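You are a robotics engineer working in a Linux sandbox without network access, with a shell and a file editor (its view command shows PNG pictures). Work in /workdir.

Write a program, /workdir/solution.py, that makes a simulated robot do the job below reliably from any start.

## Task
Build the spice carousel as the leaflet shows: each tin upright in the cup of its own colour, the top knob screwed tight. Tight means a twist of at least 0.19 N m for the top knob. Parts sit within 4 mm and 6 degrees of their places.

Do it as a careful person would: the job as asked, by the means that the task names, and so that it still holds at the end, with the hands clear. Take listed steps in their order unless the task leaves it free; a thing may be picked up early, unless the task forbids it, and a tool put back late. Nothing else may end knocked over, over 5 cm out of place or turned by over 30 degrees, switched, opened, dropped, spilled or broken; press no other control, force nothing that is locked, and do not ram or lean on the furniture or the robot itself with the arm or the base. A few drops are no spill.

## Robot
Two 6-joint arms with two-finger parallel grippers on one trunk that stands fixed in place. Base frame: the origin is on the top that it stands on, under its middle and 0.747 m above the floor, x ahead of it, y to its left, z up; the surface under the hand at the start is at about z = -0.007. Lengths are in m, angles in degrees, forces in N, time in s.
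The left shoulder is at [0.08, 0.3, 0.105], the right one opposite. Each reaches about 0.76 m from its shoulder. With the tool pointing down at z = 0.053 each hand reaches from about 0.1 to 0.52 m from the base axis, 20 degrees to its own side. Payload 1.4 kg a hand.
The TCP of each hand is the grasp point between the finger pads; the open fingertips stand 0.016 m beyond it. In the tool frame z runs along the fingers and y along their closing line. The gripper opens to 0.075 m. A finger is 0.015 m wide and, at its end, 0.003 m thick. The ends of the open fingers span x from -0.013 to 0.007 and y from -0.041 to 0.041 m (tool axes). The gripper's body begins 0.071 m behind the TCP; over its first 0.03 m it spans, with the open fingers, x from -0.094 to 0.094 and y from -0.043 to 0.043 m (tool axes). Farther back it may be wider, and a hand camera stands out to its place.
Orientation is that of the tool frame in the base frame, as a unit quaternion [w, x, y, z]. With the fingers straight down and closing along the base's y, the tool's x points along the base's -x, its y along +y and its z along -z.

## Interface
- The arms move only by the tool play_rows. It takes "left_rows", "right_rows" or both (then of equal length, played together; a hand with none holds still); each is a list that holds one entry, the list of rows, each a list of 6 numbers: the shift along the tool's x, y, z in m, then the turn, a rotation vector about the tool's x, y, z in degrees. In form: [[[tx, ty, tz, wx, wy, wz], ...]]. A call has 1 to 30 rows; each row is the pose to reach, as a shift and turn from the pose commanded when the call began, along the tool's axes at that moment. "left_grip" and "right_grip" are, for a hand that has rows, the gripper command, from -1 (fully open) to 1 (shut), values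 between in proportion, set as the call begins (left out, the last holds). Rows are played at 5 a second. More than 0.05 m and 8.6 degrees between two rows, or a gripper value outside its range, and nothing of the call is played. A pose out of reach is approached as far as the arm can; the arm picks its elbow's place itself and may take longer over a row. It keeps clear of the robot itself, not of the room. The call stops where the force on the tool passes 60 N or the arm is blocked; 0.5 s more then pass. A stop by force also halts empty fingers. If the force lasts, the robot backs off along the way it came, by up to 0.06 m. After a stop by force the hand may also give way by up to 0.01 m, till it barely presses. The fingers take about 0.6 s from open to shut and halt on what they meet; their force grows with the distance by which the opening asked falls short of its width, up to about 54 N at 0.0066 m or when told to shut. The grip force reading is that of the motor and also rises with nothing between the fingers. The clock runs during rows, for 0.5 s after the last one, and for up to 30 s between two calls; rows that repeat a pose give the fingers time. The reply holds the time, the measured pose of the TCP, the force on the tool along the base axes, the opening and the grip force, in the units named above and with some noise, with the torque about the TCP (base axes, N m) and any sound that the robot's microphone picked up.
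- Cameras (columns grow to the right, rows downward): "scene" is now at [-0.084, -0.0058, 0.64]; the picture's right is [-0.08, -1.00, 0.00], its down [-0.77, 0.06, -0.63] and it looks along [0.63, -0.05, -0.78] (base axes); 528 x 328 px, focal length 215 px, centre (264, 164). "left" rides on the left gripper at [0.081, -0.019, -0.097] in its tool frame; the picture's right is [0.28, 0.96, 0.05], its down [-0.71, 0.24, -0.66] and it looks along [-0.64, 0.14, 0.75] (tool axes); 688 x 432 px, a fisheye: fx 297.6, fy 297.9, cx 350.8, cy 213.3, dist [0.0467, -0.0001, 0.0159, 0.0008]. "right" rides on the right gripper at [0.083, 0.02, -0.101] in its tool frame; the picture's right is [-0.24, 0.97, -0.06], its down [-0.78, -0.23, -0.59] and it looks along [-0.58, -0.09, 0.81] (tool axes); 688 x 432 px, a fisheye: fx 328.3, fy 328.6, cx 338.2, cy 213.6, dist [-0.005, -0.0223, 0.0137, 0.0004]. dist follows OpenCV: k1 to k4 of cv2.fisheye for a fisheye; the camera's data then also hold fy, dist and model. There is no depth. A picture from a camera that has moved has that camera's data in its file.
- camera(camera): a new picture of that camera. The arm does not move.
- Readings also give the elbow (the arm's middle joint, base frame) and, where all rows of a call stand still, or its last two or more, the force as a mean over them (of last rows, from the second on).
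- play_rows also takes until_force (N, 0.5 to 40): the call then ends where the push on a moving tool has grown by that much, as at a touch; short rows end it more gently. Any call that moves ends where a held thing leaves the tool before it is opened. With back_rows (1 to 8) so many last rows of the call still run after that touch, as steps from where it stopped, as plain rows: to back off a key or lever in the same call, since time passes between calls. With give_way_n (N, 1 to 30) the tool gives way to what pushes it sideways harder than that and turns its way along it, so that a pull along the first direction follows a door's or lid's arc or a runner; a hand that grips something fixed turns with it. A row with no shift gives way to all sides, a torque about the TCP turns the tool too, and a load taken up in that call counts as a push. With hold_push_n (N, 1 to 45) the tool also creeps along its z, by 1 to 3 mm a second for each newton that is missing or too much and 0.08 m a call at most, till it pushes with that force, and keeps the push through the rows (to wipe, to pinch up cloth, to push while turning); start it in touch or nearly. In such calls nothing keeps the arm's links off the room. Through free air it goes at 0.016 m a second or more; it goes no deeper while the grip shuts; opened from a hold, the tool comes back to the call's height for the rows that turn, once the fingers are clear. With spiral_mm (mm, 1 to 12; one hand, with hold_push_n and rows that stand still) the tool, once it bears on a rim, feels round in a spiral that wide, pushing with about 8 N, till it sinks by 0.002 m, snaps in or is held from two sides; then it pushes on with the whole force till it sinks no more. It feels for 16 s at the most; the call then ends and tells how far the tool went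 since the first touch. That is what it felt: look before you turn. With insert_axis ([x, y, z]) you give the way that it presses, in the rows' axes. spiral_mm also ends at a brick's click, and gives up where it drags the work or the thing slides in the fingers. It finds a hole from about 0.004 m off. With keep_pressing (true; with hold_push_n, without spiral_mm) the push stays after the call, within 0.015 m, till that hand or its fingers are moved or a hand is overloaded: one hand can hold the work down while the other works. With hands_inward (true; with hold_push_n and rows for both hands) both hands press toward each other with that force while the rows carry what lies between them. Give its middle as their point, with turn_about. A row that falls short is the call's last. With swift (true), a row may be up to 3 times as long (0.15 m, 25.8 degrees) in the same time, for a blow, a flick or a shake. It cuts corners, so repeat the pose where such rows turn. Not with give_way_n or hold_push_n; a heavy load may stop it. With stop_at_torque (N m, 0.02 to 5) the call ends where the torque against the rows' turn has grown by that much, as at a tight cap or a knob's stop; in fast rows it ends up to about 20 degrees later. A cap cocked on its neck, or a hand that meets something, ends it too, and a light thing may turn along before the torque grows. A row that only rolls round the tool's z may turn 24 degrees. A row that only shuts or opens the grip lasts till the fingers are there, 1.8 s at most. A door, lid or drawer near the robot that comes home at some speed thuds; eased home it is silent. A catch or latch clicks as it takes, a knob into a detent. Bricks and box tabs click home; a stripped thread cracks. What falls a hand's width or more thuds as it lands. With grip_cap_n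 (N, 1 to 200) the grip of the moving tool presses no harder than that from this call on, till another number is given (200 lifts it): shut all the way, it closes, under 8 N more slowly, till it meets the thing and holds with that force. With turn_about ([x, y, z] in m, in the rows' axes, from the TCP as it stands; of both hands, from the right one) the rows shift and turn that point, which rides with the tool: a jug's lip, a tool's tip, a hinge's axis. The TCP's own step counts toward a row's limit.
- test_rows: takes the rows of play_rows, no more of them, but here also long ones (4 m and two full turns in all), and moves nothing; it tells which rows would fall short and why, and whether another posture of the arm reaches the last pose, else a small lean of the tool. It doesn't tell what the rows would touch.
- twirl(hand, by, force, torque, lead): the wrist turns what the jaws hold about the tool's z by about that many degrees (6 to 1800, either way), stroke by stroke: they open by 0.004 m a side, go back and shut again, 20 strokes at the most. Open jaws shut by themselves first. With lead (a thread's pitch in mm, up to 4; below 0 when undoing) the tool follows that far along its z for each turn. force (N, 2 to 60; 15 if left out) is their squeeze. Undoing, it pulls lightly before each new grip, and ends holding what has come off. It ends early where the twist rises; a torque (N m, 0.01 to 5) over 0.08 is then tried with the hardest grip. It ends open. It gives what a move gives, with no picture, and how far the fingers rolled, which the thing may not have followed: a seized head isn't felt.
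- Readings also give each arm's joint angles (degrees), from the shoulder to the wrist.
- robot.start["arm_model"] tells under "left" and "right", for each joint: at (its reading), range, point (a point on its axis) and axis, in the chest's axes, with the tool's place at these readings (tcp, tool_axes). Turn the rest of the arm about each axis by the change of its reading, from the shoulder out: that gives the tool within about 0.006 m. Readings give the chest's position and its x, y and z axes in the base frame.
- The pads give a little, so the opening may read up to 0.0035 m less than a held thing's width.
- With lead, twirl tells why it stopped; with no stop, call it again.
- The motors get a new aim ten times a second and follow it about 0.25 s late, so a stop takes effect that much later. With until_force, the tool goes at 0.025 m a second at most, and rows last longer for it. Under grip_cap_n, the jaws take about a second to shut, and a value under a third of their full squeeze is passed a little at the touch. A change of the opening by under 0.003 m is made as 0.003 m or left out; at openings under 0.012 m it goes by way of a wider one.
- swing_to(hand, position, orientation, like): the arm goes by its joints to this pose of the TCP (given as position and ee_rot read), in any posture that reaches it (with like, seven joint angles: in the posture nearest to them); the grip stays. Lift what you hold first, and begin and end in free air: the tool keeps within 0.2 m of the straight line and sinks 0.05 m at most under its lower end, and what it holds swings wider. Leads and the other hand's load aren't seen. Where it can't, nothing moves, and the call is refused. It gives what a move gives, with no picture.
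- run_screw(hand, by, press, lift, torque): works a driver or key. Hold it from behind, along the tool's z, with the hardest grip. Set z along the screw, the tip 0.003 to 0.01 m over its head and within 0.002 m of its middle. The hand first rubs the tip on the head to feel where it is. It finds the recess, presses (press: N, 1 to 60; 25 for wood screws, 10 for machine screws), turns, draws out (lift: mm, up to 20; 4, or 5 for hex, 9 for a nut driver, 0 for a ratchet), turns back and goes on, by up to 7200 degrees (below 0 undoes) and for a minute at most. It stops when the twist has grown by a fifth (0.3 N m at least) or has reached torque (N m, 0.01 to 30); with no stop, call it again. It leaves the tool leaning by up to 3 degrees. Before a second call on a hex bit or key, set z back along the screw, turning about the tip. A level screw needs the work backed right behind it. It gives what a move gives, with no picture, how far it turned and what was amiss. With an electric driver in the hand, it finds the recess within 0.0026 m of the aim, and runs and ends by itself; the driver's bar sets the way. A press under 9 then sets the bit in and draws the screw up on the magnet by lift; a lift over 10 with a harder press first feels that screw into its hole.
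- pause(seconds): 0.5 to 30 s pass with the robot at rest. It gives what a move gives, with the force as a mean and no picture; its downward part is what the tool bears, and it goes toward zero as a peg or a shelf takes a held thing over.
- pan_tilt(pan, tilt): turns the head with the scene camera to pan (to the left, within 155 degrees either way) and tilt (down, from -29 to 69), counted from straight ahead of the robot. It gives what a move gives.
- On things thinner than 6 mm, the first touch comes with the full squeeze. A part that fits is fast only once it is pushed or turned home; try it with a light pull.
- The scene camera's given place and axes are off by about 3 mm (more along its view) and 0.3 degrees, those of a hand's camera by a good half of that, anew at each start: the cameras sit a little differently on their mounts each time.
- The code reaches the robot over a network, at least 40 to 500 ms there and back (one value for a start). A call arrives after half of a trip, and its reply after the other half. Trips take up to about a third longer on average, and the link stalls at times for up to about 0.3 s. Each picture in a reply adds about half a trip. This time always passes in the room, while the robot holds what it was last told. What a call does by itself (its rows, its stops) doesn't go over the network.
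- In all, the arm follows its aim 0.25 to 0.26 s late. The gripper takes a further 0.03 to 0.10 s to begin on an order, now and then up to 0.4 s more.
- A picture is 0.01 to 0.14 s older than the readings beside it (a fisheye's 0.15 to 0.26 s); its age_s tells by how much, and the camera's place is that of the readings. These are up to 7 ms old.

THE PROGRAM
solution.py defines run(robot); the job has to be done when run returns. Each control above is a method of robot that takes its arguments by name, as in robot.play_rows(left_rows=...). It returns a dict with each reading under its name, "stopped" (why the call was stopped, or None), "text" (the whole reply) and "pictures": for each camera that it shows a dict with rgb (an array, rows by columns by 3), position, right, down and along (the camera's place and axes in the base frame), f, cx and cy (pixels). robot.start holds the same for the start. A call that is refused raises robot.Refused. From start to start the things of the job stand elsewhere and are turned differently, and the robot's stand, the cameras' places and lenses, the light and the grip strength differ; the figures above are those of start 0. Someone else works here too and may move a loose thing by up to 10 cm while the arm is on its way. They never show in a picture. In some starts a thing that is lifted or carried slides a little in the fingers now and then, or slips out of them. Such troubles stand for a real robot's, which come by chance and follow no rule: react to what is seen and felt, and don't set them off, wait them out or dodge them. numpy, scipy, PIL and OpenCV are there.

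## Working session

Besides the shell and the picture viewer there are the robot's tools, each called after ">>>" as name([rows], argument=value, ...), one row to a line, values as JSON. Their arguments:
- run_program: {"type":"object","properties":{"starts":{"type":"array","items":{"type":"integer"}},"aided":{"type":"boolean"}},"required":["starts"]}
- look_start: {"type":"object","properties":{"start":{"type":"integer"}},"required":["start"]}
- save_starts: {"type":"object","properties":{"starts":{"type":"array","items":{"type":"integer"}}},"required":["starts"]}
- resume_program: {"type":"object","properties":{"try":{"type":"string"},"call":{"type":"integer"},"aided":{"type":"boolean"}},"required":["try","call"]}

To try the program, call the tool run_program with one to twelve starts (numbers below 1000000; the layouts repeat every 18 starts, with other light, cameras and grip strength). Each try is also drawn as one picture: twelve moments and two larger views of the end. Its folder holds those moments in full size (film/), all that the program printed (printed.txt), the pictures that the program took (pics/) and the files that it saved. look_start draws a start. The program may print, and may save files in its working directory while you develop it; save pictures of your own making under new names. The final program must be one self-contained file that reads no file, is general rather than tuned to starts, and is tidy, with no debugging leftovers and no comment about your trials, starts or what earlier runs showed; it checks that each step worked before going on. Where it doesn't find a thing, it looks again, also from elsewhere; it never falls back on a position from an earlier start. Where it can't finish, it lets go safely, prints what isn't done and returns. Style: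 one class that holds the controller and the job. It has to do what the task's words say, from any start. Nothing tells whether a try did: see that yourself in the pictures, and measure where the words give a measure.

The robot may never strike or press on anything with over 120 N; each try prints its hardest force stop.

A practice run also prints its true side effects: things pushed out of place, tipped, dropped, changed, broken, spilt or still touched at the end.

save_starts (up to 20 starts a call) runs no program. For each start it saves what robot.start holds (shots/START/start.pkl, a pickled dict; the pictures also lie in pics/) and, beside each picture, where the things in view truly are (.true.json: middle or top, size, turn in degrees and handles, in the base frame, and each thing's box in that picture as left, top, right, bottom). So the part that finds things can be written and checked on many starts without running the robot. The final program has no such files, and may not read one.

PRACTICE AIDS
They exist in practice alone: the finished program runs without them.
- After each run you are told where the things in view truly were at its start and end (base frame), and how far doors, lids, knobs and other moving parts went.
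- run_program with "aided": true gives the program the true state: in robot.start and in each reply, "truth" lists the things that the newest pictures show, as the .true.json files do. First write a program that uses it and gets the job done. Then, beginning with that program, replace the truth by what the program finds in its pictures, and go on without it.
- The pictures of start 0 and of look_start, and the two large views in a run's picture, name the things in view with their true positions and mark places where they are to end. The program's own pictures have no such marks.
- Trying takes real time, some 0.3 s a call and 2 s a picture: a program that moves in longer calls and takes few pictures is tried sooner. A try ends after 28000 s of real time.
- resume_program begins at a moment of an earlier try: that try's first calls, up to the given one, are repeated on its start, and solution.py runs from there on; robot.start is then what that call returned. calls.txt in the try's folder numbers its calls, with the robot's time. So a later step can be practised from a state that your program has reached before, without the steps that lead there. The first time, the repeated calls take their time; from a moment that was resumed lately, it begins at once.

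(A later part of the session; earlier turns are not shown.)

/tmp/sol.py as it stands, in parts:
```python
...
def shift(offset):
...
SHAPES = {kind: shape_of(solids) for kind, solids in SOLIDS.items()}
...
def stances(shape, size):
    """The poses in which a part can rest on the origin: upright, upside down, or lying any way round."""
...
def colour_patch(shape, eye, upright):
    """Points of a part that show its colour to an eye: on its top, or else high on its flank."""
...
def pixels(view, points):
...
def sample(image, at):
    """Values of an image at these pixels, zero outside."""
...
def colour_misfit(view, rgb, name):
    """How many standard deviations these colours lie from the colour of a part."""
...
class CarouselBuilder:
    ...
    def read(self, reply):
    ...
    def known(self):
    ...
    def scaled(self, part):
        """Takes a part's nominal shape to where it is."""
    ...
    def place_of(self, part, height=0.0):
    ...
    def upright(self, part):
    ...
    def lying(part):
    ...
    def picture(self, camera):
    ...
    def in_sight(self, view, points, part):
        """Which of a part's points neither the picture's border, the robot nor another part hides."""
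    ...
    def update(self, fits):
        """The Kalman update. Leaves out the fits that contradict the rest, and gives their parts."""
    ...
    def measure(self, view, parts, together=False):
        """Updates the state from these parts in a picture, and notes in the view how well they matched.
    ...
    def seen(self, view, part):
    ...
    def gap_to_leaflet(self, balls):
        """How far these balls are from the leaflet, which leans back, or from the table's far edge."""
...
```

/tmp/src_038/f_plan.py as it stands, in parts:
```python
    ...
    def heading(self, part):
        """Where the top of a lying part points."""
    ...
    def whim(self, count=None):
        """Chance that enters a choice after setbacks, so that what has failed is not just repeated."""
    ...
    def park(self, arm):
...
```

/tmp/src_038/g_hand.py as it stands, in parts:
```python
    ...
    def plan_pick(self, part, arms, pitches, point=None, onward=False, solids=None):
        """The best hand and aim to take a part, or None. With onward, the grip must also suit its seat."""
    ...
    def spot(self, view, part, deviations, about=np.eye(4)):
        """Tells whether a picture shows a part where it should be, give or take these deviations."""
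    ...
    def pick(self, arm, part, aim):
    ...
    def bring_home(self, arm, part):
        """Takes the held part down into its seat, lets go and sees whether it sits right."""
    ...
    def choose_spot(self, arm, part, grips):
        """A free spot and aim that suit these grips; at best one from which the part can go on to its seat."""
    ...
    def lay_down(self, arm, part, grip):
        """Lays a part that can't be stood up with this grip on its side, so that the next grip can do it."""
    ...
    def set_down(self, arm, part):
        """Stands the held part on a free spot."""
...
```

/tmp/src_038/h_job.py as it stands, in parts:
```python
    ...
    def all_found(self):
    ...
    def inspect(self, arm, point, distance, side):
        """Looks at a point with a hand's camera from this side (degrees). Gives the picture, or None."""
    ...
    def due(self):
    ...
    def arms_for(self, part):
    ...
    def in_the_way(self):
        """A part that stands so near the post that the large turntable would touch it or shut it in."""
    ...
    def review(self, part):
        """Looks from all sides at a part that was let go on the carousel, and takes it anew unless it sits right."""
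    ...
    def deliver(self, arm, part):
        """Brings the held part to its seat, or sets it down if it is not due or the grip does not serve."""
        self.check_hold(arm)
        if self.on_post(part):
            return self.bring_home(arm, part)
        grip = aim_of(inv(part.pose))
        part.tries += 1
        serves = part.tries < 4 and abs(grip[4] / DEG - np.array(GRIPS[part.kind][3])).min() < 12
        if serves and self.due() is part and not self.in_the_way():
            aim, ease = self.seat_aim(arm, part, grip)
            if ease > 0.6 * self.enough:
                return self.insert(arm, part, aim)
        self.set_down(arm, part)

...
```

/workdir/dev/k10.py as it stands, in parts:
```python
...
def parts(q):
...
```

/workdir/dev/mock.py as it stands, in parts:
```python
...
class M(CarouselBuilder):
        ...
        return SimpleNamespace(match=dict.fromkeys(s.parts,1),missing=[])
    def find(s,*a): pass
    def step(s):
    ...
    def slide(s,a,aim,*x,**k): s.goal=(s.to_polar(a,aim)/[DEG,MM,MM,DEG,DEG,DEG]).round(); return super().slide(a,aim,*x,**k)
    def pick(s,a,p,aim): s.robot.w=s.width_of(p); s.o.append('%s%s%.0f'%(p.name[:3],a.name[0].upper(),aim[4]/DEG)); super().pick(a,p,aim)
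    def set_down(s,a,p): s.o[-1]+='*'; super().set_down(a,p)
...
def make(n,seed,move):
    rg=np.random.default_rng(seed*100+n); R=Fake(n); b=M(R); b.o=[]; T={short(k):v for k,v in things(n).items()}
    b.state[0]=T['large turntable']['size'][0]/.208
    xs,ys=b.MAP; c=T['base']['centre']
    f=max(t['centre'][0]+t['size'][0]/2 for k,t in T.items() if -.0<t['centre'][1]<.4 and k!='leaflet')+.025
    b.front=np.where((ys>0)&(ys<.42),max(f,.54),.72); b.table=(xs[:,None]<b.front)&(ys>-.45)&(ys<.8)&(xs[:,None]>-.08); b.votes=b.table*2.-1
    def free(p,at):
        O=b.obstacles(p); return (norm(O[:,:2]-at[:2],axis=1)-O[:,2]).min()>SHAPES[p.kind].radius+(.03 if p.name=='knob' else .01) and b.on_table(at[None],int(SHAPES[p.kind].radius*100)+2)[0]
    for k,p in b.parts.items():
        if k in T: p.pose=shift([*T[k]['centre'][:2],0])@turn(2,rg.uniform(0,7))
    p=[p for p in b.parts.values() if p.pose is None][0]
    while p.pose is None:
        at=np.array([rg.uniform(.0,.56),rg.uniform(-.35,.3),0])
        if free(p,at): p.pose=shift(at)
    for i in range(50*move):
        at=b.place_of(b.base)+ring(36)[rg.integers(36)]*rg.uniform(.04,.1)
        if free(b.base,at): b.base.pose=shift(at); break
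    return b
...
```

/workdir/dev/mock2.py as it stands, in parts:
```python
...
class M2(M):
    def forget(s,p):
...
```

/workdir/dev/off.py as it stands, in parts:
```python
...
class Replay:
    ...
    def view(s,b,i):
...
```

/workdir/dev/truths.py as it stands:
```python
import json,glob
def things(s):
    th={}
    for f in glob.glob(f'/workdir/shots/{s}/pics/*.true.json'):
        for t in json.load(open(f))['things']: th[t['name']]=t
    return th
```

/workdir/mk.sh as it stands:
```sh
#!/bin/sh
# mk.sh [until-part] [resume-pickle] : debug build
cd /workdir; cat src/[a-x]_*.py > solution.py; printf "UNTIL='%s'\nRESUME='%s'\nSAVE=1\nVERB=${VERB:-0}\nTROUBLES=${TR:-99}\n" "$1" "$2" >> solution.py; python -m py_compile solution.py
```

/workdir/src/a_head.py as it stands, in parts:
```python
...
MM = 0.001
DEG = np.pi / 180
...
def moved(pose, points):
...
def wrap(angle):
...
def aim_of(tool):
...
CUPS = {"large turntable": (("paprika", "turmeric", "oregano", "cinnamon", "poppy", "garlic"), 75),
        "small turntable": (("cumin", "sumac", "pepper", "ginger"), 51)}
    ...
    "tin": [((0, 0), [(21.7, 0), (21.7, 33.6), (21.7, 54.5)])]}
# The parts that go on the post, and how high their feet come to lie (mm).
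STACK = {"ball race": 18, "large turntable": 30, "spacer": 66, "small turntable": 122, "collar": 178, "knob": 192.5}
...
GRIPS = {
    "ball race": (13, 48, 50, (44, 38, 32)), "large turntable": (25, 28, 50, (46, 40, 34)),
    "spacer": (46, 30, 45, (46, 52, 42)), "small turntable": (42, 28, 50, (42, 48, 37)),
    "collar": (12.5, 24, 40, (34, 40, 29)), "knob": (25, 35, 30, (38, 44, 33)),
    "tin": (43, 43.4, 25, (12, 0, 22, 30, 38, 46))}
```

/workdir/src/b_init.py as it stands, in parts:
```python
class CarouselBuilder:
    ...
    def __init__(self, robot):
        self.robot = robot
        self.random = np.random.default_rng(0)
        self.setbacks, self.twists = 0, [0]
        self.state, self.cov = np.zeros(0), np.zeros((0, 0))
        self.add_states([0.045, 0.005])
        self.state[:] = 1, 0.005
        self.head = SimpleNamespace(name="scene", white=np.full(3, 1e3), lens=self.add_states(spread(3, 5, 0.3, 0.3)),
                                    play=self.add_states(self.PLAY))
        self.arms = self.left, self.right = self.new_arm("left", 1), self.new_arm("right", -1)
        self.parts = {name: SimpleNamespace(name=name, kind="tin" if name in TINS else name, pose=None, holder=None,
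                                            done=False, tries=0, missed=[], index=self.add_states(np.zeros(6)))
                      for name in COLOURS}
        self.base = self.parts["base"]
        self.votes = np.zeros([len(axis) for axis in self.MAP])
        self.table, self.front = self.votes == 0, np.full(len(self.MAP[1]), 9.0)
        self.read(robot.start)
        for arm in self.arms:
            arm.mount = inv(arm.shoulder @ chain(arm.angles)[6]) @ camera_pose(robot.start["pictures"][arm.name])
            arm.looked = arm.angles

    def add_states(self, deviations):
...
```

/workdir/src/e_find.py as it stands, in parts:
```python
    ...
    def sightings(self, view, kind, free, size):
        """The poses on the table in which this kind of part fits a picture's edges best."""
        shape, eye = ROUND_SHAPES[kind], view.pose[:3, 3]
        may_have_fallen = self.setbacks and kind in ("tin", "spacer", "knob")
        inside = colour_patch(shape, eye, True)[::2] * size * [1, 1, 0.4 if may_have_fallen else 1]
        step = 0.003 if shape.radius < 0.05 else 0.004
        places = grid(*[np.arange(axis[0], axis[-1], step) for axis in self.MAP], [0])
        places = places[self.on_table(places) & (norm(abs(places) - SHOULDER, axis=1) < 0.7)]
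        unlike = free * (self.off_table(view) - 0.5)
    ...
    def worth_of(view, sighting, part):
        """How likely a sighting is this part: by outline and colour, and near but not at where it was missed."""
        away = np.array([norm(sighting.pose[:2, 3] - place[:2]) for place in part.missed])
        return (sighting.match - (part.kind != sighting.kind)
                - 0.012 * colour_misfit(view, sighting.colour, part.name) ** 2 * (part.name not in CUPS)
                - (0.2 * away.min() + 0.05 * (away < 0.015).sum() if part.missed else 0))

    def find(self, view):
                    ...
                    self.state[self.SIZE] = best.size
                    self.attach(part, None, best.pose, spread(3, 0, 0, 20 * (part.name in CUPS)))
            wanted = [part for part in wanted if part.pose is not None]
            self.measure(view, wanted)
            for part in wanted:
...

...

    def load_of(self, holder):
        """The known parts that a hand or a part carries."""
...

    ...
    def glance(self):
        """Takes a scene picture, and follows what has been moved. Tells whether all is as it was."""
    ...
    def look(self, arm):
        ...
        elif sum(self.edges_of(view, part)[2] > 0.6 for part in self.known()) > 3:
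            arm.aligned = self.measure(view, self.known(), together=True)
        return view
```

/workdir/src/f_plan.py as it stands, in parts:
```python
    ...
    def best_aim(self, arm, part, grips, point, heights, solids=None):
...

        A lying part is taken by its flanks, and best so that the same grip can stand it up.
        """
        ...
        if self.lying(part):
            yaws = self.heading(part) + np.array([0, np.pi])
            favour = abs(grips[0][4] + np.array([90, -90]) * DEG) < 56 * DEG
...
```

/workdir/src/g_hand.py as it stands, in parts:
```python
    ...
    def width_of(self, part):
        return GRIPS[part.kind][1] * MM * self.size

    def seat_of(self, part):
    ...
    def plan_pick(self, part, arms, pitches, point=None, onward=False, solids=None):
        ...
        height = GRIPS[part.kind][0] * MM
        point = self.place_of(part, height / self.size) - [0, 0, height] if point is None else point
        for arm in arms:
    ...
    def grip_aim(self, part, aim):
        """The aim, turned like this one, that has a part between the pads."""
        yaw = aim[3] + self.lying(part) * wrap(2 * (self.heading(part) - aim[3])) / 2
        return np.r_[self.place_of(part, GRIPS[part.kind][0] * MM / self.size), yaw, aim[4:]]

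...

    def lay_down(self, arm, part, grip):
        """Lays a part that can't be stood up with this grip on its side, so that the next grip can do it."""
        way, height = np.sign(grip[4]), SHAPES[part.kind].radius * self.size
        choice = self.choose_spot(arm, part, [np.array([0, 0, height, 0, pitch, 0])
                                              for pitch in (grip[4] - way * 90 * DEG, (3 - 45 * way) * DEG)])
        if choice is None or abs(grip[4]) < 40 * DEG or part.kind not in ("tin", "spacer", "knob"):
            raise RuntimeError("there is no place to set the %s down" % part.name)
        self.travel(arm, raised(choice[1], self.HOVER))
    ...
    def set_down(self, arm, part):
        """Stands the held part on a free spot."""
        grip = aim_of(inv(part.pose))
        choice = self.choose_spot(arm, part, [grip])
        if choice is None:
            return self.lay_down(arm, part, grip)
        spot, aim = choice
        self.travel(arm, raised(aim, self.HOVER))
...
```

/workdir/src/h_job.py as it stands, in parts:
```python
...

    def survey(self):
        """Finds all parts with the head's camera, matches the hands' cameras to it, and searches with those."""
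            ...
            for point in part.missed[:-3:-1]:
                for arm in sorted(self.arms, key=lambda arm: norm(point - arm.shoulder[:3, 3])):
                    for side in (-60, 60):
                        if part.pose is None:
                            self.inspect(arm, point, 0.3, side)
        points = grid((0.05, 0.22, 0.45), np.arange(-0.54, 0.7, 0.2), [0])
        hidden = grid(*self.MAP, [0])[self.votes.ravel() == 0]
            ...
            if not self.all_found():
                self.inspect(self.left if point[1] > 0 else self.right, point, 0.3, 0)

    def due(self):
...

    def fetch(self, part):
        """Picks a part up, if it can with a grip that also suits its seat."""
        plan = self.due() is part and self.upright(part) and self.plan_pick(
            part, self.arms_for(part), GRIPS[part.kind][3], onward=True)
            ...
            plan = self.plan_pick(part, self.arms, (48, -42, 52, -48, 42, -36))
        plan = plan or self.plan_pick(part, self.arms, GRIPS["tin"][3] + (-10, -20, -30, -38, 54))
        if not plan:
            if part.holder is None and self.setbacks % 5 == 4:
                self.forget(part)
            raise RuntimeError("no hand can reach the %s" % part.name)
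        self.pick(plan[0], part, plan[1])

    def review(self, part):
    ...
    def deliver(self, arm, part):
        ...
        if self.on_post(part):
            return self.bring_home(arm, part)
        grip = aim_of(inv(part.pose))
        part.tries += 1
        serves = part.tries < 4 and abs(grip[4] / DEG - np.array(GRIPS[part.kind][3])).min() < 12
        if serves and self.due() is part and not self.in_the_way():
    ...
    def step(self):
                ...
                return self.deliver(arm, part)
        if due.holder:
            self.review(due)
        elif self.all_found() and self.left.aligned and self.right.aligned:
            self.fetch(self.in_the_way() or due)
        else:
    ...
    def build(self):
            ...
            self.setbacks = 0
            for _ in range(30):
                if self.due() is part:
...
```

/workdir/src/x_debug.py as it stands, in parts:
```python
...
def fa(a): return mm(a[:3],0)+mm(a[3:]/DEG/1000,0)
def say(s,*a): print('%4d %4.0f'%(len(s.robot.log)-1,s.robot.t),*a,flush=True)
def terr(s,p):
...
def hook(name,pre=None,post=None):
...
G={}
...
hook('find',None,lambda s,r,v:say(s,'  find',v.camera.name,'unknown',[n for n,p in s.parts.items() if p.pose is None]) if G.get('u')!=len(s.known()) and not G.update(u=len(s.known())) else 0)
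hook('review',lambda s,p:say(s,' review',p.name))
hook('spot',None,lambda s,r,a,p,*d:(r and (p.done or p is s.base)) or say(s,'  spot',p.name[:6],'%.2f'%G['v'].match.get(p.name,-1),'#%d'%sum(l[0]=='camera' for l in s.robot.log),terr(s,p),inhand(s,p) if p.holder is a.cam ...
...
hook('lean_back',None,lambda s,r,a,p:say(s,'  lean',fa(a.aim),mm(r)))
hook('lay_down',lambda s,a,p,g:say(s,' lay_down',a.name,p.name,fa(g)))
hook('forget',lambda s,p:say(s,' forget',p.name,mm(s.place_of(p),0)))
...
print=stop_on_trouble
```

View /workdir/pics/a.png

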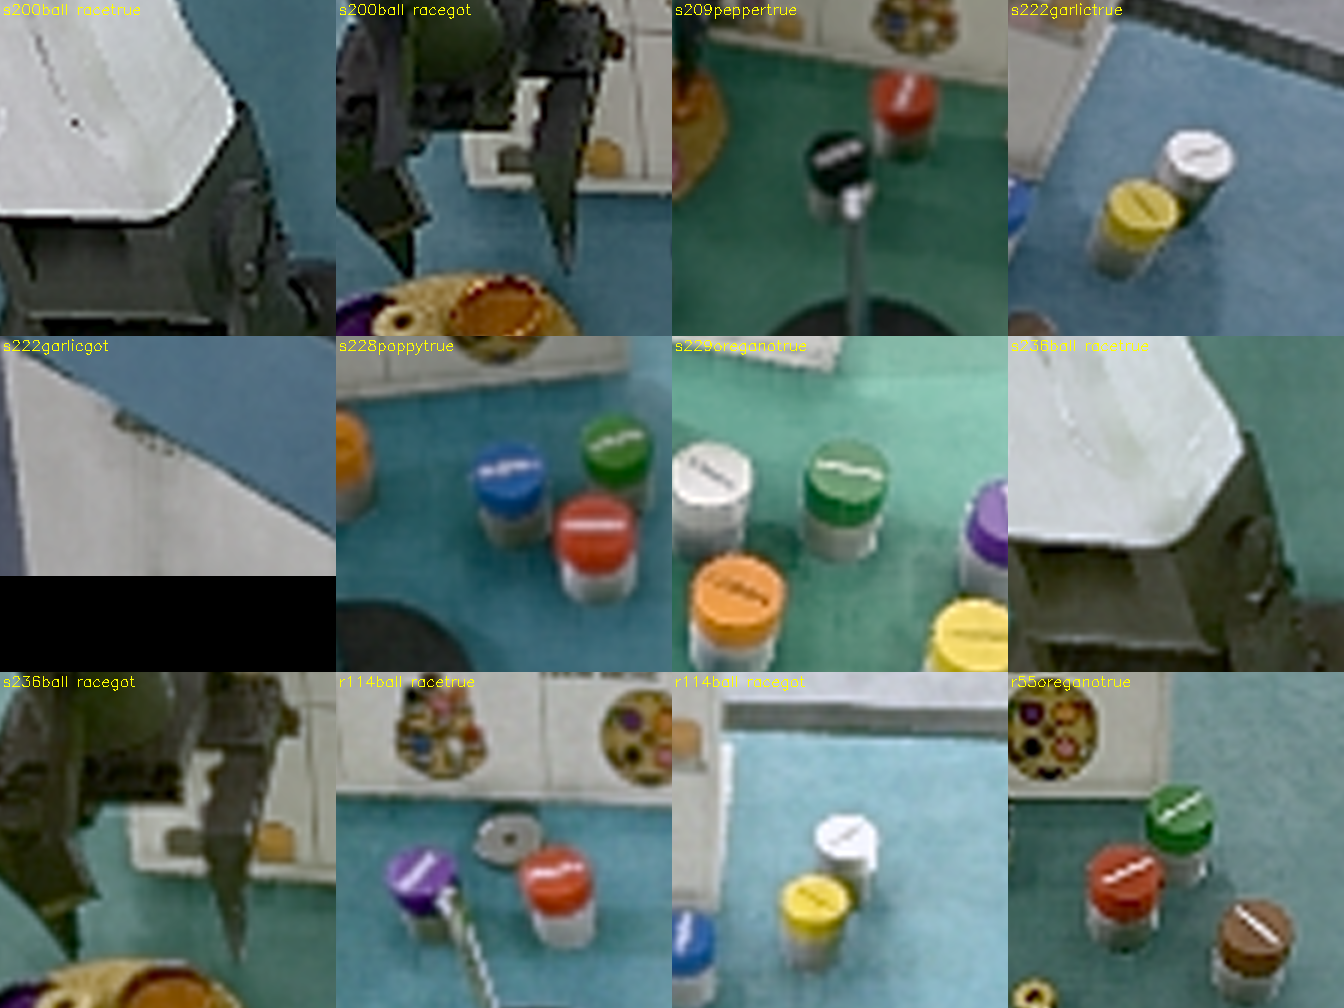

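```bash
cd /workdir && python - <<'E'
def sub(p,a,b):
    p='src/'+p; s=open(p).read(); assert s.count(a)==1,(p,a,s.count(a)); open(p,'w').write(s.replace(a,b))
sub('b_init.py','''                                            done=False, tries=0, missed=[], index=self.add_states(np.zeros(6)))
''','''                                            done=False, sure=False, by_ends=False, tries=0, missed=[], refuted=[],
                                            index=self.add_states(np.zeros(6)))
''')
sub('e_find.py','''        away = np.array([norm(sighting.pose[:2, 3] - place[:2]) for place in part.missed])
''','''        away = np.array([norm(sighting.pose[:2, 3] - place[:2]) for place in part.missed])
        refuted = sum(norm(sighting.pose[:2, 3] - place[:2]) < 0.025 for place in part.refuted)
''')
sub('e_find.py','''        return (sighting.match - (part.kind != sighting.kind)
''','''        return (sighting.match - (part.kind != sighting.kind) - 0.12 * refuted
''')
sub('e_find.py','''20 * (part.name in CUPS)))
''','''20 * (part.name in CUPS)))
                    part.sure, part.found_from = False, view.pose[:3, 3]
''')
sub('e_find.py','''    def load_of(self, holder):''','''    def name_tins(self, view):
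        """Settles by the colours of their lids which of the loose tins is which."""
        tins, colours = [], []
        for tin in self.known():
            if tin.kind == "tin" and tin.holder is None and self.upright(tin):
                lid = moved(self.scaled(tin), colour_patch(SHAPES["tin"], None, True))
                if self.in_sight(view, lid, tin).mean() > 0.7:
                    tins.append(tin)
                    colours.append(np.median(sample(view.rgb, pixels(view, lid)), 0))
        if tins:
            _, order = linear_sum_assignment([colour_misfit(view, colours, tin.name) for tin in tins])
            for tin, (pose, index) in zip(tins, [(tins[k].pose, tins[k].index) for k in order]):
                tin.pose, tin.index = pose, index

    def load_of(self, holder):''')
sub('e_find.py','''            arm.aligned = self.measure(view, self.known(), together=True)
        return view
''','''            arm.aligned = self.measure(view, self.known(), together=True)
        for part in self.known():
            if not part.sure and self.seen(view, part):
                first, now = part.found_from - self.place_of(part), view.pose[:3, 3] - self.place_of(part)
                part.sure = norm(now) < 0.5 and first @ now < np.cos(20 * DEG) * norm(first) * norm(now)
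        return view
''')
sub('h_job.py','''    def survey(self):''','''    def look_round(self, point, distance, until):
        """Looks at a point from one side after another, with the nearer hand first, until that has served."""
        for arm in sorted(self.arms, key=lambda arm: norm(point - arm.shoulder[:3, 3])):
            for side in (-60, 60):
                if not until():
                    self.inspect(arm, point, distance, side)

    def confirm(self, part):
        """Believes in a part that was found only when it is seen there from another direction too."""
        self.look_round(self.place_of(part), 0.26, lambda: part.sure or part.pose is None)
        if not part.sure and part.pose is not None:
            part.refuted.append(self.place_of(part))
            part.pose = None

    def survey(self):''')
sub('h_job.py','''                for arm in sorted(self.arms, key=lambda arm: norm(point - arm.shoulder[:3, 3])):
                    for side in (-60, 60):
                        if part.pose is None:
                            self.inspect(arm, point, 0.3, side)
''','''                self.look_round(point, 0.3, lambda: part.pose is not None)
''')
sub('h_job.py','''                self.inspect(self.left if point[1] > 0 else self.right, point, 0.3, 0)
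''','''                self.inspect(self.left if point[1] > 0 else self.right, point, 0.3, 200 * (self.whim() - self.whim()))
        for arm in self.arms:
            self.park(arm)
        if self.glance():
            self.name_tins(self.picture(self.head))
''')
sub('h_job.py','''        if due.holder:
            self.review(due)
        elif self.all_found() and self.left.aligned and self.right.aligned:
''','''        aligned = self.left.aligned and self.right.aligned
        doubtful = [part for part in self.known() if not part.sure and part.holder is None]
        if due.holder:
            self.review(due)
        elif aligned and doubtful:
            self.confirm(max(doubtful, key=lambda part: self.place_of(part)[1]))
        elif aligned and self.all_found():
''')
sub('h_job.py','''        """Picks a part up, if it can with a grip that also suits its seat."""
''','''        """Picks a part up, if it can with a grip that also suits its seat; else what hems it in."""
        part.by_ends = False
''')
sub('h_job.py','''        plan = plan or self.plan_pick(part, self.arms, GRIPS["tin"][3] + (-10, -20, -30, -38, 54))
        if not plan:
            if part.holder is None and self.setbacks % 5 == 4:
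                self.forget(part)
            raise RuntimeError("no hand can reach the %s" % part.name)
        self.pick(plan[0], part, plan[1])
''','''        plan = plan or self.plan_pick(part, self.arms, self.PITCHES)
        if not plan and self.lying(part):
            part.by_ends = True
            plan = self.plan_pick(part, self.arms, self.PITCHES)
        if plan:
            return self.pick(plan[0], part, plan[1])
        for other in self.neighbours(part):
            other.by_ends = self.lying(other)
            plan = self.plan_pick(other, self.arms, self.PITCHES)
            if plan:
                return self.pick(plan[0], other, plan[1])
        if part.holder is None and self.setbacks % 5 == 4:
            self.forget(part)
        raise RuntimeError("no hand can reach the %s" % part.name)
''')
sub('h_job.py','''    def fetch(self, part):''','''    def neighbours(self, part):
        """The loose parts that stand close to a part, the nearest first."""
        gaps = {other.name: norm(self.place_of(other)[:2] - self.grip_point(part)[:2]) - SHAPES[other.kind].radius
                for other in self.known() if other.holder is None and other is not part and other is not self.base}
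        return [self.parts[name] for name in sorted(gaps, key=gaps.get) if gaps[name] < 0.065]

    def fetch(self, part):''')
sub('h_job.py','''            return self.bring_home(arm, part)
        grip = aim_of''','''            return self.bring_home(arm, part)
        if part.by_ends:
            return self.set_down(arm, part)
        grip = aim_of''')
sub('h_job.py','for _ in range(30):','for _ in range(40):')
sub('b_init.py','''    YAWS =''','''    PITCHES = GRIPS["tin"][3] + (-10, -20, -30, -38, 54)  # with which a part can be taken at all
    YAWS =''')
sub('g_hand.py','''        return GRIPS[part.kind][1] * MM * self.size
''','''        return self.size * (SHAPES[part.kind].height if part.by_ends else GRIPS[part.kind][1] * MM)

    def grip_point(self, part):
        height = SHAPES[part.kind].height / 2 if part.by_ends else GRIPS[part.kind][0] * MM / self.size
        return self.place_of(part, height)
''')
sub('g_hand.py','point = self.place_of(part, height / self.size) - [0, 0, height] if','point = self.grip_point(part) - [0, 0, height] if')
sub('g_hand.py','''wrap(2 * (self.heading(part) - aim[3])) / 2
        return np.r_[self.place_of(part, GRIPS[part.kind][0] * MM / self.size), yaw, aim[4:]]''','''wrap(4 * (self.heading(part) - aim[3])) / 4
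        return np.r_[self.grip_point(part), yaw, aim[4:]]''')
sub('f_plan.py','''        A lying part is taken by its flanks, and best so that the same grip can stand it up.''','''        A lying part is taken by its ends or its flanks, and best so that the same grip can stand it up.''')
sub('f_plan.py','yaws = self.heading(part) + np.array([0, np.pi])','yaws = self.heading(part) + np.array([0, np.pi]) + part.by_ends * np.pi / 2')
sub('g_hand.py','''    def lay_down(self, arm, part, grip):
        """Lays a part that can't be stood up with this grip on its side, so that the next grip can do it."""
        way, height = np.sign(grip[4]), SHAPES[part.kind].radius * self.size
        choice = self.choose_spot(arm, part, [np.array([0, 0, height, 0, pitch, 0])
                                              for pitch in (grip[4] - way * 90 * DEG, (3 - 45 * way) * DEG)])
        if choice is None or abs(grip[4]) < 40 * DEG or part.kind not in ("tin", "spacer", "knob"):
''','''    def lay_down(self, arm, part, pitches):
        """Lays the held part on its side with the first of these pitches, where the next one can take it again."""
        height = SHAPES[part.kind].radius * self.size
        choice = self.choose_spot(arm, part, [np.array([0, 0, height, 0, pitch, 0]) for pitch in pitches])
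        if choice is None or abs(pitches[0]) > 56 * DEG or part.kind not in TALL:
''')
sub('g_hand.py','''        """Stands the held part on a free spot."""
        grip = aim_of(inv(part.pose))
        choice = self.choose_spot(arm, part, [grip])
        if choice is None:
            return self.lay_down(arm, part, grip)
''','''        """Stands the held part on a free spot, or lays it there if the grip does not allow that."""
        if part.by_ends:
            return self.lay_down(arm, part, [10 * DEG])
        grip = aim_of(inv(part.pose))
        choice = self.choose_spot(arm, part, [grip])
        if choice is None:
            way = np.sign(grip[4])
            return self.lay_down(arm, part, [grip[4] - way * 90 * DEG, (3 - 45 * way) * DEG])
''')
sub('e_find.py','kind in ("tin", "spacer", "knob")','kind in TALL')
sub('a_head.py','''# The parts that go on the post,''','''TALL = "tin", "spacer", "knob"  # the kinds that can lie on their side
# The parts that go on the post,''')
sub('x_debug.py',"lambda s,a,p,g:say(s,' lay_down',a.name,p.name,fa(g))","lambda s,a,p,g:say(s,' lay_down',a.name,p.name,np.array(g)/DEG)")
sub('x_debug.py',"hook('review',","hook('confirm',lambda s,p:say(s,' confirm',p.name,terr(s,p)),lambda s,r,p:say(s,'  sure',p.sure))\nhook('name_tins',lambda s,v:G.update(ix={n:p.index for n,p in s.parts.items()}),lambda s,r,v:[say(s,'  RENAMED',n,terr(s,p)) for n,p in s.parts.items() if p.index!=G['ix'][n]])\nhook('review',")
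E
sed -i "s/^    p=\[p for p in b.parts.values() if p.pose is None\]\[0\]/    for p in b.parts.values(): p.sure=True\n&/; s/^    def find(s,\*a): pass/&\n    def picture(s,*a): pass\n    def name_tins(s,*a): pass/" dev/mock.py; cat dev/mock2.py; cd dev;  OMP_NUM_THREADS=1 timeout 250 python mock.py 1 1 1
```

```text
from mock import *
class M2(M):
    def forget(s,p):
        F=s.frame_of(p); mid=s.place_of(p,SHAPES[p.kind].height/2); st=stances(SHAPES[p.kind],s.size)
        if p.holder is not None: p.pose=shift(mid*[1,1,0])@turn(2,np.arctan2(*F[1::-1,2]))@st[2]; p.holder=None; s.o[-1]+='_'
import mock; mock.M=M2
seed=int(sys.argv[1])
for n in range(18):
    b=make(n,seed,0); rg=np.random.default_rng(n+50*seed); name=['turmeric','pepper','spacer','knob','paprika','ginger'][rg.integers(6)]; p=b.parts[name]
    for k in ORDER[:ORDER.index(name)]:
        q=b.parts[k]; s=b.seat_of(q); q.holder=s.holder; q.pose=inv(b.frame_of(s.holder))@shift(s.point); q.done=True
    O=b.obstacles(p); at0=b.place_of(p)
    while True:
        at=at0+rg.normal(0,.08,3)*[1,1,0]
        if (norm(O[:,:2]-at[:2],axis=1)-O[:,2]).min()>.035 and b.on_table(at[None],4)[0]: break
    k=1 if rg.random()<.2 else rg.integers(2,32)
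    p.pose=shift(at)@stances(SHAPES[p.kind],b.size)[k]; f=io.StringIO(); t=time.time()
    with contextlib.redirect_stdout(f):
        b.rise()
        for a in b.arms: a.aligned=True; a.post_seen_at=b.place_of(b.base)
        for _ in range(14):
            if b.due() is p: b.attempt(b.step)
    print(n,(at[:2]*100).round(),k,p.done,'%.0fs'%(time.time()-t),*b.o,b.setbacks,[x for x in dict.fromkeys(f.getvalue().replace('Trying again: ','').strip().split('\n')) if x[:1]=='@' and 'fetch\']' not in x or x[:2]=='no'][:2],flush=True)
1 [34. 15.] 21s sim 1374 609 balL44>56:0 pepL22* colL12* larL46>56:0 papL22 cinR22 turL12 popR30 oreR22 garL12 spaL46>46:0 smaL42>42:0 cumR22* cumL46 pepL22 sumR12* sumL46 ginR38 colL34 knoL38 ['The knob was tightened with 0.50 N m.']
```

```bash
cd /workdir/dev && python - <<'E'
s=open('mock2.py').read()
a=s[s.index("    while True:"):s.index("    p.pose=shift(at)@")]
s=s.replace(a,'''    while True:
        k=rg.integers(2,32); st=stances(SHAPES[p.kind],b.size)[k]; ax=st[:3,2]; d=np.cross(ax,[0,0,1]); r=SHAPES[p.kind].radius*b.size; hit=None
        for x in np.arange(0,.15,.001):
            at=at0+d*x; P=at+np.linspace(-.5,.5,7)[:,None]*ax*SHAPES[p.kind].height
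            g=(norm(P[:,None,:2]-O[:,:2],axis=2)-O[:,2]).min(0)-r
            if g.min()<.001: hit='r%.0f'%(O[g.argmin(),2]*1000); break
            if b.gap_to_leaflet(np.c_[P,0*P[:,0]]).min()<r: hit='leaf'; break
        if hit and x>0: break
''').replace("k,p.done","hit,p.done").replace("range(14)","range(20)")
open('mock3.py','w').write(s)
E
sed -i "s/s.o.append('%s%s%.0f'%(p.name\[:3\],/s.o.append('E'*p.by_ends+'%s%s%.0f'%(p.name[:3],/" mock.py
export OMP_NUM_THREADS=1; (timeout 550 python mock3.py 0 > /tmp/a0 & timeout 550 python mock3.py 1 > /tmp/a1; wait); cat /tmp/a0 /tmp/a1 | cut -c1-260
```

```text
0 [33.  8.] r103 True 2s EginR46*_ ginL42* ginR46 0 []
1 [ 10. -14.] r19 True 2s spaL42*_ spaL-36>50:0 0 []
2 [ 41. -18.] r18 True 2s EginR0*_ ginL48*_ ginL-36 0 []
3 [ 50. -21.] r21 True 2s papR0*_ papR48* papL22 0 []
4 [ 15. -41.] r50 True 1s papR-20*_ papR-42 0 []
5 [ 32. -27.] r22 True 1s papR12*_ papR48* papR12 0 []
0 [ 11. -18.] r50 True 3s EpapL38*_ papL48*_ papR48* papL12 0 []
1 [ 11. -18.] r50 True 1s EspaL46*_ spaR-42>48:0 0 []
2 [ 41. -18.] r18 True 2s EginR0*_ ginL48*_ ginL-36 0 []
3 [ 53. -24.] r21 True 1s papR22*_ papR-42 0 []
4 [51. -6.] leaf True 4s pepR48*_ pepL48**** pepL38 3 ["@ pepper ['deliver', 'set_down', 'set_down', 'travel', 'route', 'route'] [[-55.0, 624.0, 91.0, -25.0, 48.0, 0.0]] [-59. 547. 113. 119. -32.  -0.]", "@ pepper ['deliver', 'set_down', 'set_down', 'travel', 
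5 [ 14. -24.] r50 True 2s EginR-38*_ ginR42* ginL22 1 ['no hand can reach the ginger']
6 [ 37. -15.] r21 True 2s spaR0*_ spaR-42>48:0 0 []
7 [39. -3.] r23 True 2s EturL12*_ turR52* turL46 0 []
8 [ 14. -25.] r50 False 1s EknoL46*_ knoR-36 17 ['no hand can reach the knob', "@ knob ['deliver', 'insert', 'bring_home', 'screw', 'slide', 'slide', 'follow'] [[63.0, 580.0, 225.0, -3.0, 54.0, -0.0]] [ 63. 580. 223. -63.  54.  -0.]"]
9 [ 8. -2.] r55 True 3s EpapR-38*_ papR0*_ papR48* papL12 0 []
10 [ 51. -23.] r22 True 1s pepR42*_ pepR-36 0 []
11 [53.  9.] leaf True 3s spaL22*_ spaL42* spaL46>46:0 0 []
12 [ 38. -17.] r22 True 2s EspaR0*_ spaR42*_ spaR-42>48:0 0 []
13 [18. 11.] r20 True 1s spaL42* spaL46>46:0 0 []Traceback (most recent call last):
  File "/workdir/dev/mock3.py", line 26, in <module>
    if b.due() is p: b.attempt(b.step)
                     ~~~~~~~~~^^^^^^^^
  File "/tmp/sol.py", line 1765, in attempt
    action()
    ~~~~~~^^
  File "/workdir/dev/mock.py", line 33, in step
    try: super().step()
         ~~~~~~~~~~~~^^
  File "/tmp/sol.py", line 1743, in step
    self.fetch(self.in_the_way() or due)
    ~~~~~~~~~~^^^^^^^^^^^^^^^^^^^^^^^^^^
  File "/tmp/sol.py", line 1694, in fetch
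    return self.pick(plan[0], other, plan[1])
           ~~~~~~~~~^^^^^^^^^^^^^^^^^^^^^^^^^
  File "/workdir/dev/mock.py", line 37, in pick
    def pick(s,a,p,aim): s.robot.w=s.width_of(p); s.o.append('E'*p.by_ends+'%s%s%.0f'%(p.name[:3],a.name[0].upper(),aim[4]/DEG)); super().pick(a,p,aim)
                                                             ~~~^~~~~~~~~~
TypeError: can't multiply sequence by non-int of type 'numpy.bool'
```

```bash
cd /workdir && python - <<'E'
def sub(p,a,b):
    s=open(p).read(); assert s.count(a)==1,(p,a,s.count(a)); open(p,'w').write(s.replace(a,b))
sub('src/h_job.py','if serves and self.due() is part and not self.in_the_way():','if serves and self.due() is part and arm in self.arms_for(part) and not self.in_the_way():')
sub('dev/mock.py',"'E'*p.by_ends","'E'*int(p.by_ends)")
sub('dev/mock3.py',"np.arange(0,.15,.001)","np.arange(0,.25,.001)")
E
python - <<'E'
from types import SimpleNamespace as S
import numpy as np
a=S(name='left',x=np.zeros(3)); b=S(name='right',x=np.zeros(3)); print(b in (a,b), a in [b])
E
cd dev; export OMP_NUM_THREADS=1; (timeout 200 python mock3.py 0 > /tmp/a0 & timeout 200 python mock3.py 1 > /tmp/a1; wait); (timeout 200 python mock3.py 2 >> /tmp/a0 & timeout 200 python mock3.py 3 >> /tmp/a1; wait); cat /tmp/a0 /tmp/a1 | wc -l;  cat /tmp/a0 /tmp/a1 | grep -v ' 0 \[\]' | cut -c1-330
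```

```text
True False
61
3 [ 68. -29.] leaf True 1s EpapR54*_ papR42* papR30 2 ['no hand can reach the paprika']
1 [41. 13.] r109 False 3s 20 ['no hand can reach the pepper']
3 [ 13. -29.] r44 False 3s 20 ['no hand can reach the knob']
6 [ 13. -25.] r50 False 2s 20 ['no hand can reach the knob']
8 [-4. -9.] r55 True 31s turR42************** turL30 13 ["@ turmeric ['deliver', 'set_down', 'set_down', 'travel', 'route', 'route'] [[120.0, 231.0, 92.0, -84.0, 42.0, 0.0]] [  81.  375.  113. -101.  -36.    0.]", "@ turmeric ['deliver', 'set_down', 'set_down', 'travel', 'route', 'route'] [[120.0, 231.0, 92.0, -84.0, 42.0, 0.0]]
16 [50. 11.] leaf True 1s pepR48*_ pepR-36 1 ['no hand can reach the pepper']
4 [51. -6.] leaf True 5s pepR48*_ pepL48**** pepL38 3 ["@ pepper ['deliver', 'set_down', 'set_down', 'travel', 'route', 'route'] [[-55.0, 624.0, 91.0, -25.0, 48.0, 0.0]] [-59. 547. 113. 119. -32.  -0.]", "@ pepper ['deliver', 'set_down', 'set_down', 'travel', 'route', 'route'] [[-55.0, 624.0, 91.0, -25.0, 48.0, 0.0]] [ -59.  547
5 [ 14. -24.] r50 True 2s EginR-38*_ ginR42* ginL22 1 ['no hand can reach the ginger']
8 [ 14. -25.] r50 True 2s EknoL46*_ knoR-36* knoL38 1 ['no hand can reach the knob']
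10 [ 69. -14.] leaf True 2s EpepR54*_ pepR48* pepR38 3 ['no hand can reach the pepper']
13 [13. 19.] r50 True 3s EspaR46*_ spaR42* spaR52>52:0 4 ['no hand can reach the spacer']
0 [ 69. -40.] leaf False 1s 20 ['no hand can reach the knob']
7 [ 69. -11.] leaf True 2s EturR54*_ turL48* turL12 1 ['no hand can reach the turmeric']
12 [ 13. -31.] r44 True 2s knoR-42* knoL44 13 ['no hand can reach the knob']
14 [ 12. -31.] r44 False 2s 20 ['no hand can reach the knob']
```

```bash
cd /workdir && TR=14 sh mk.sh ""
```

```text
(no output)
```

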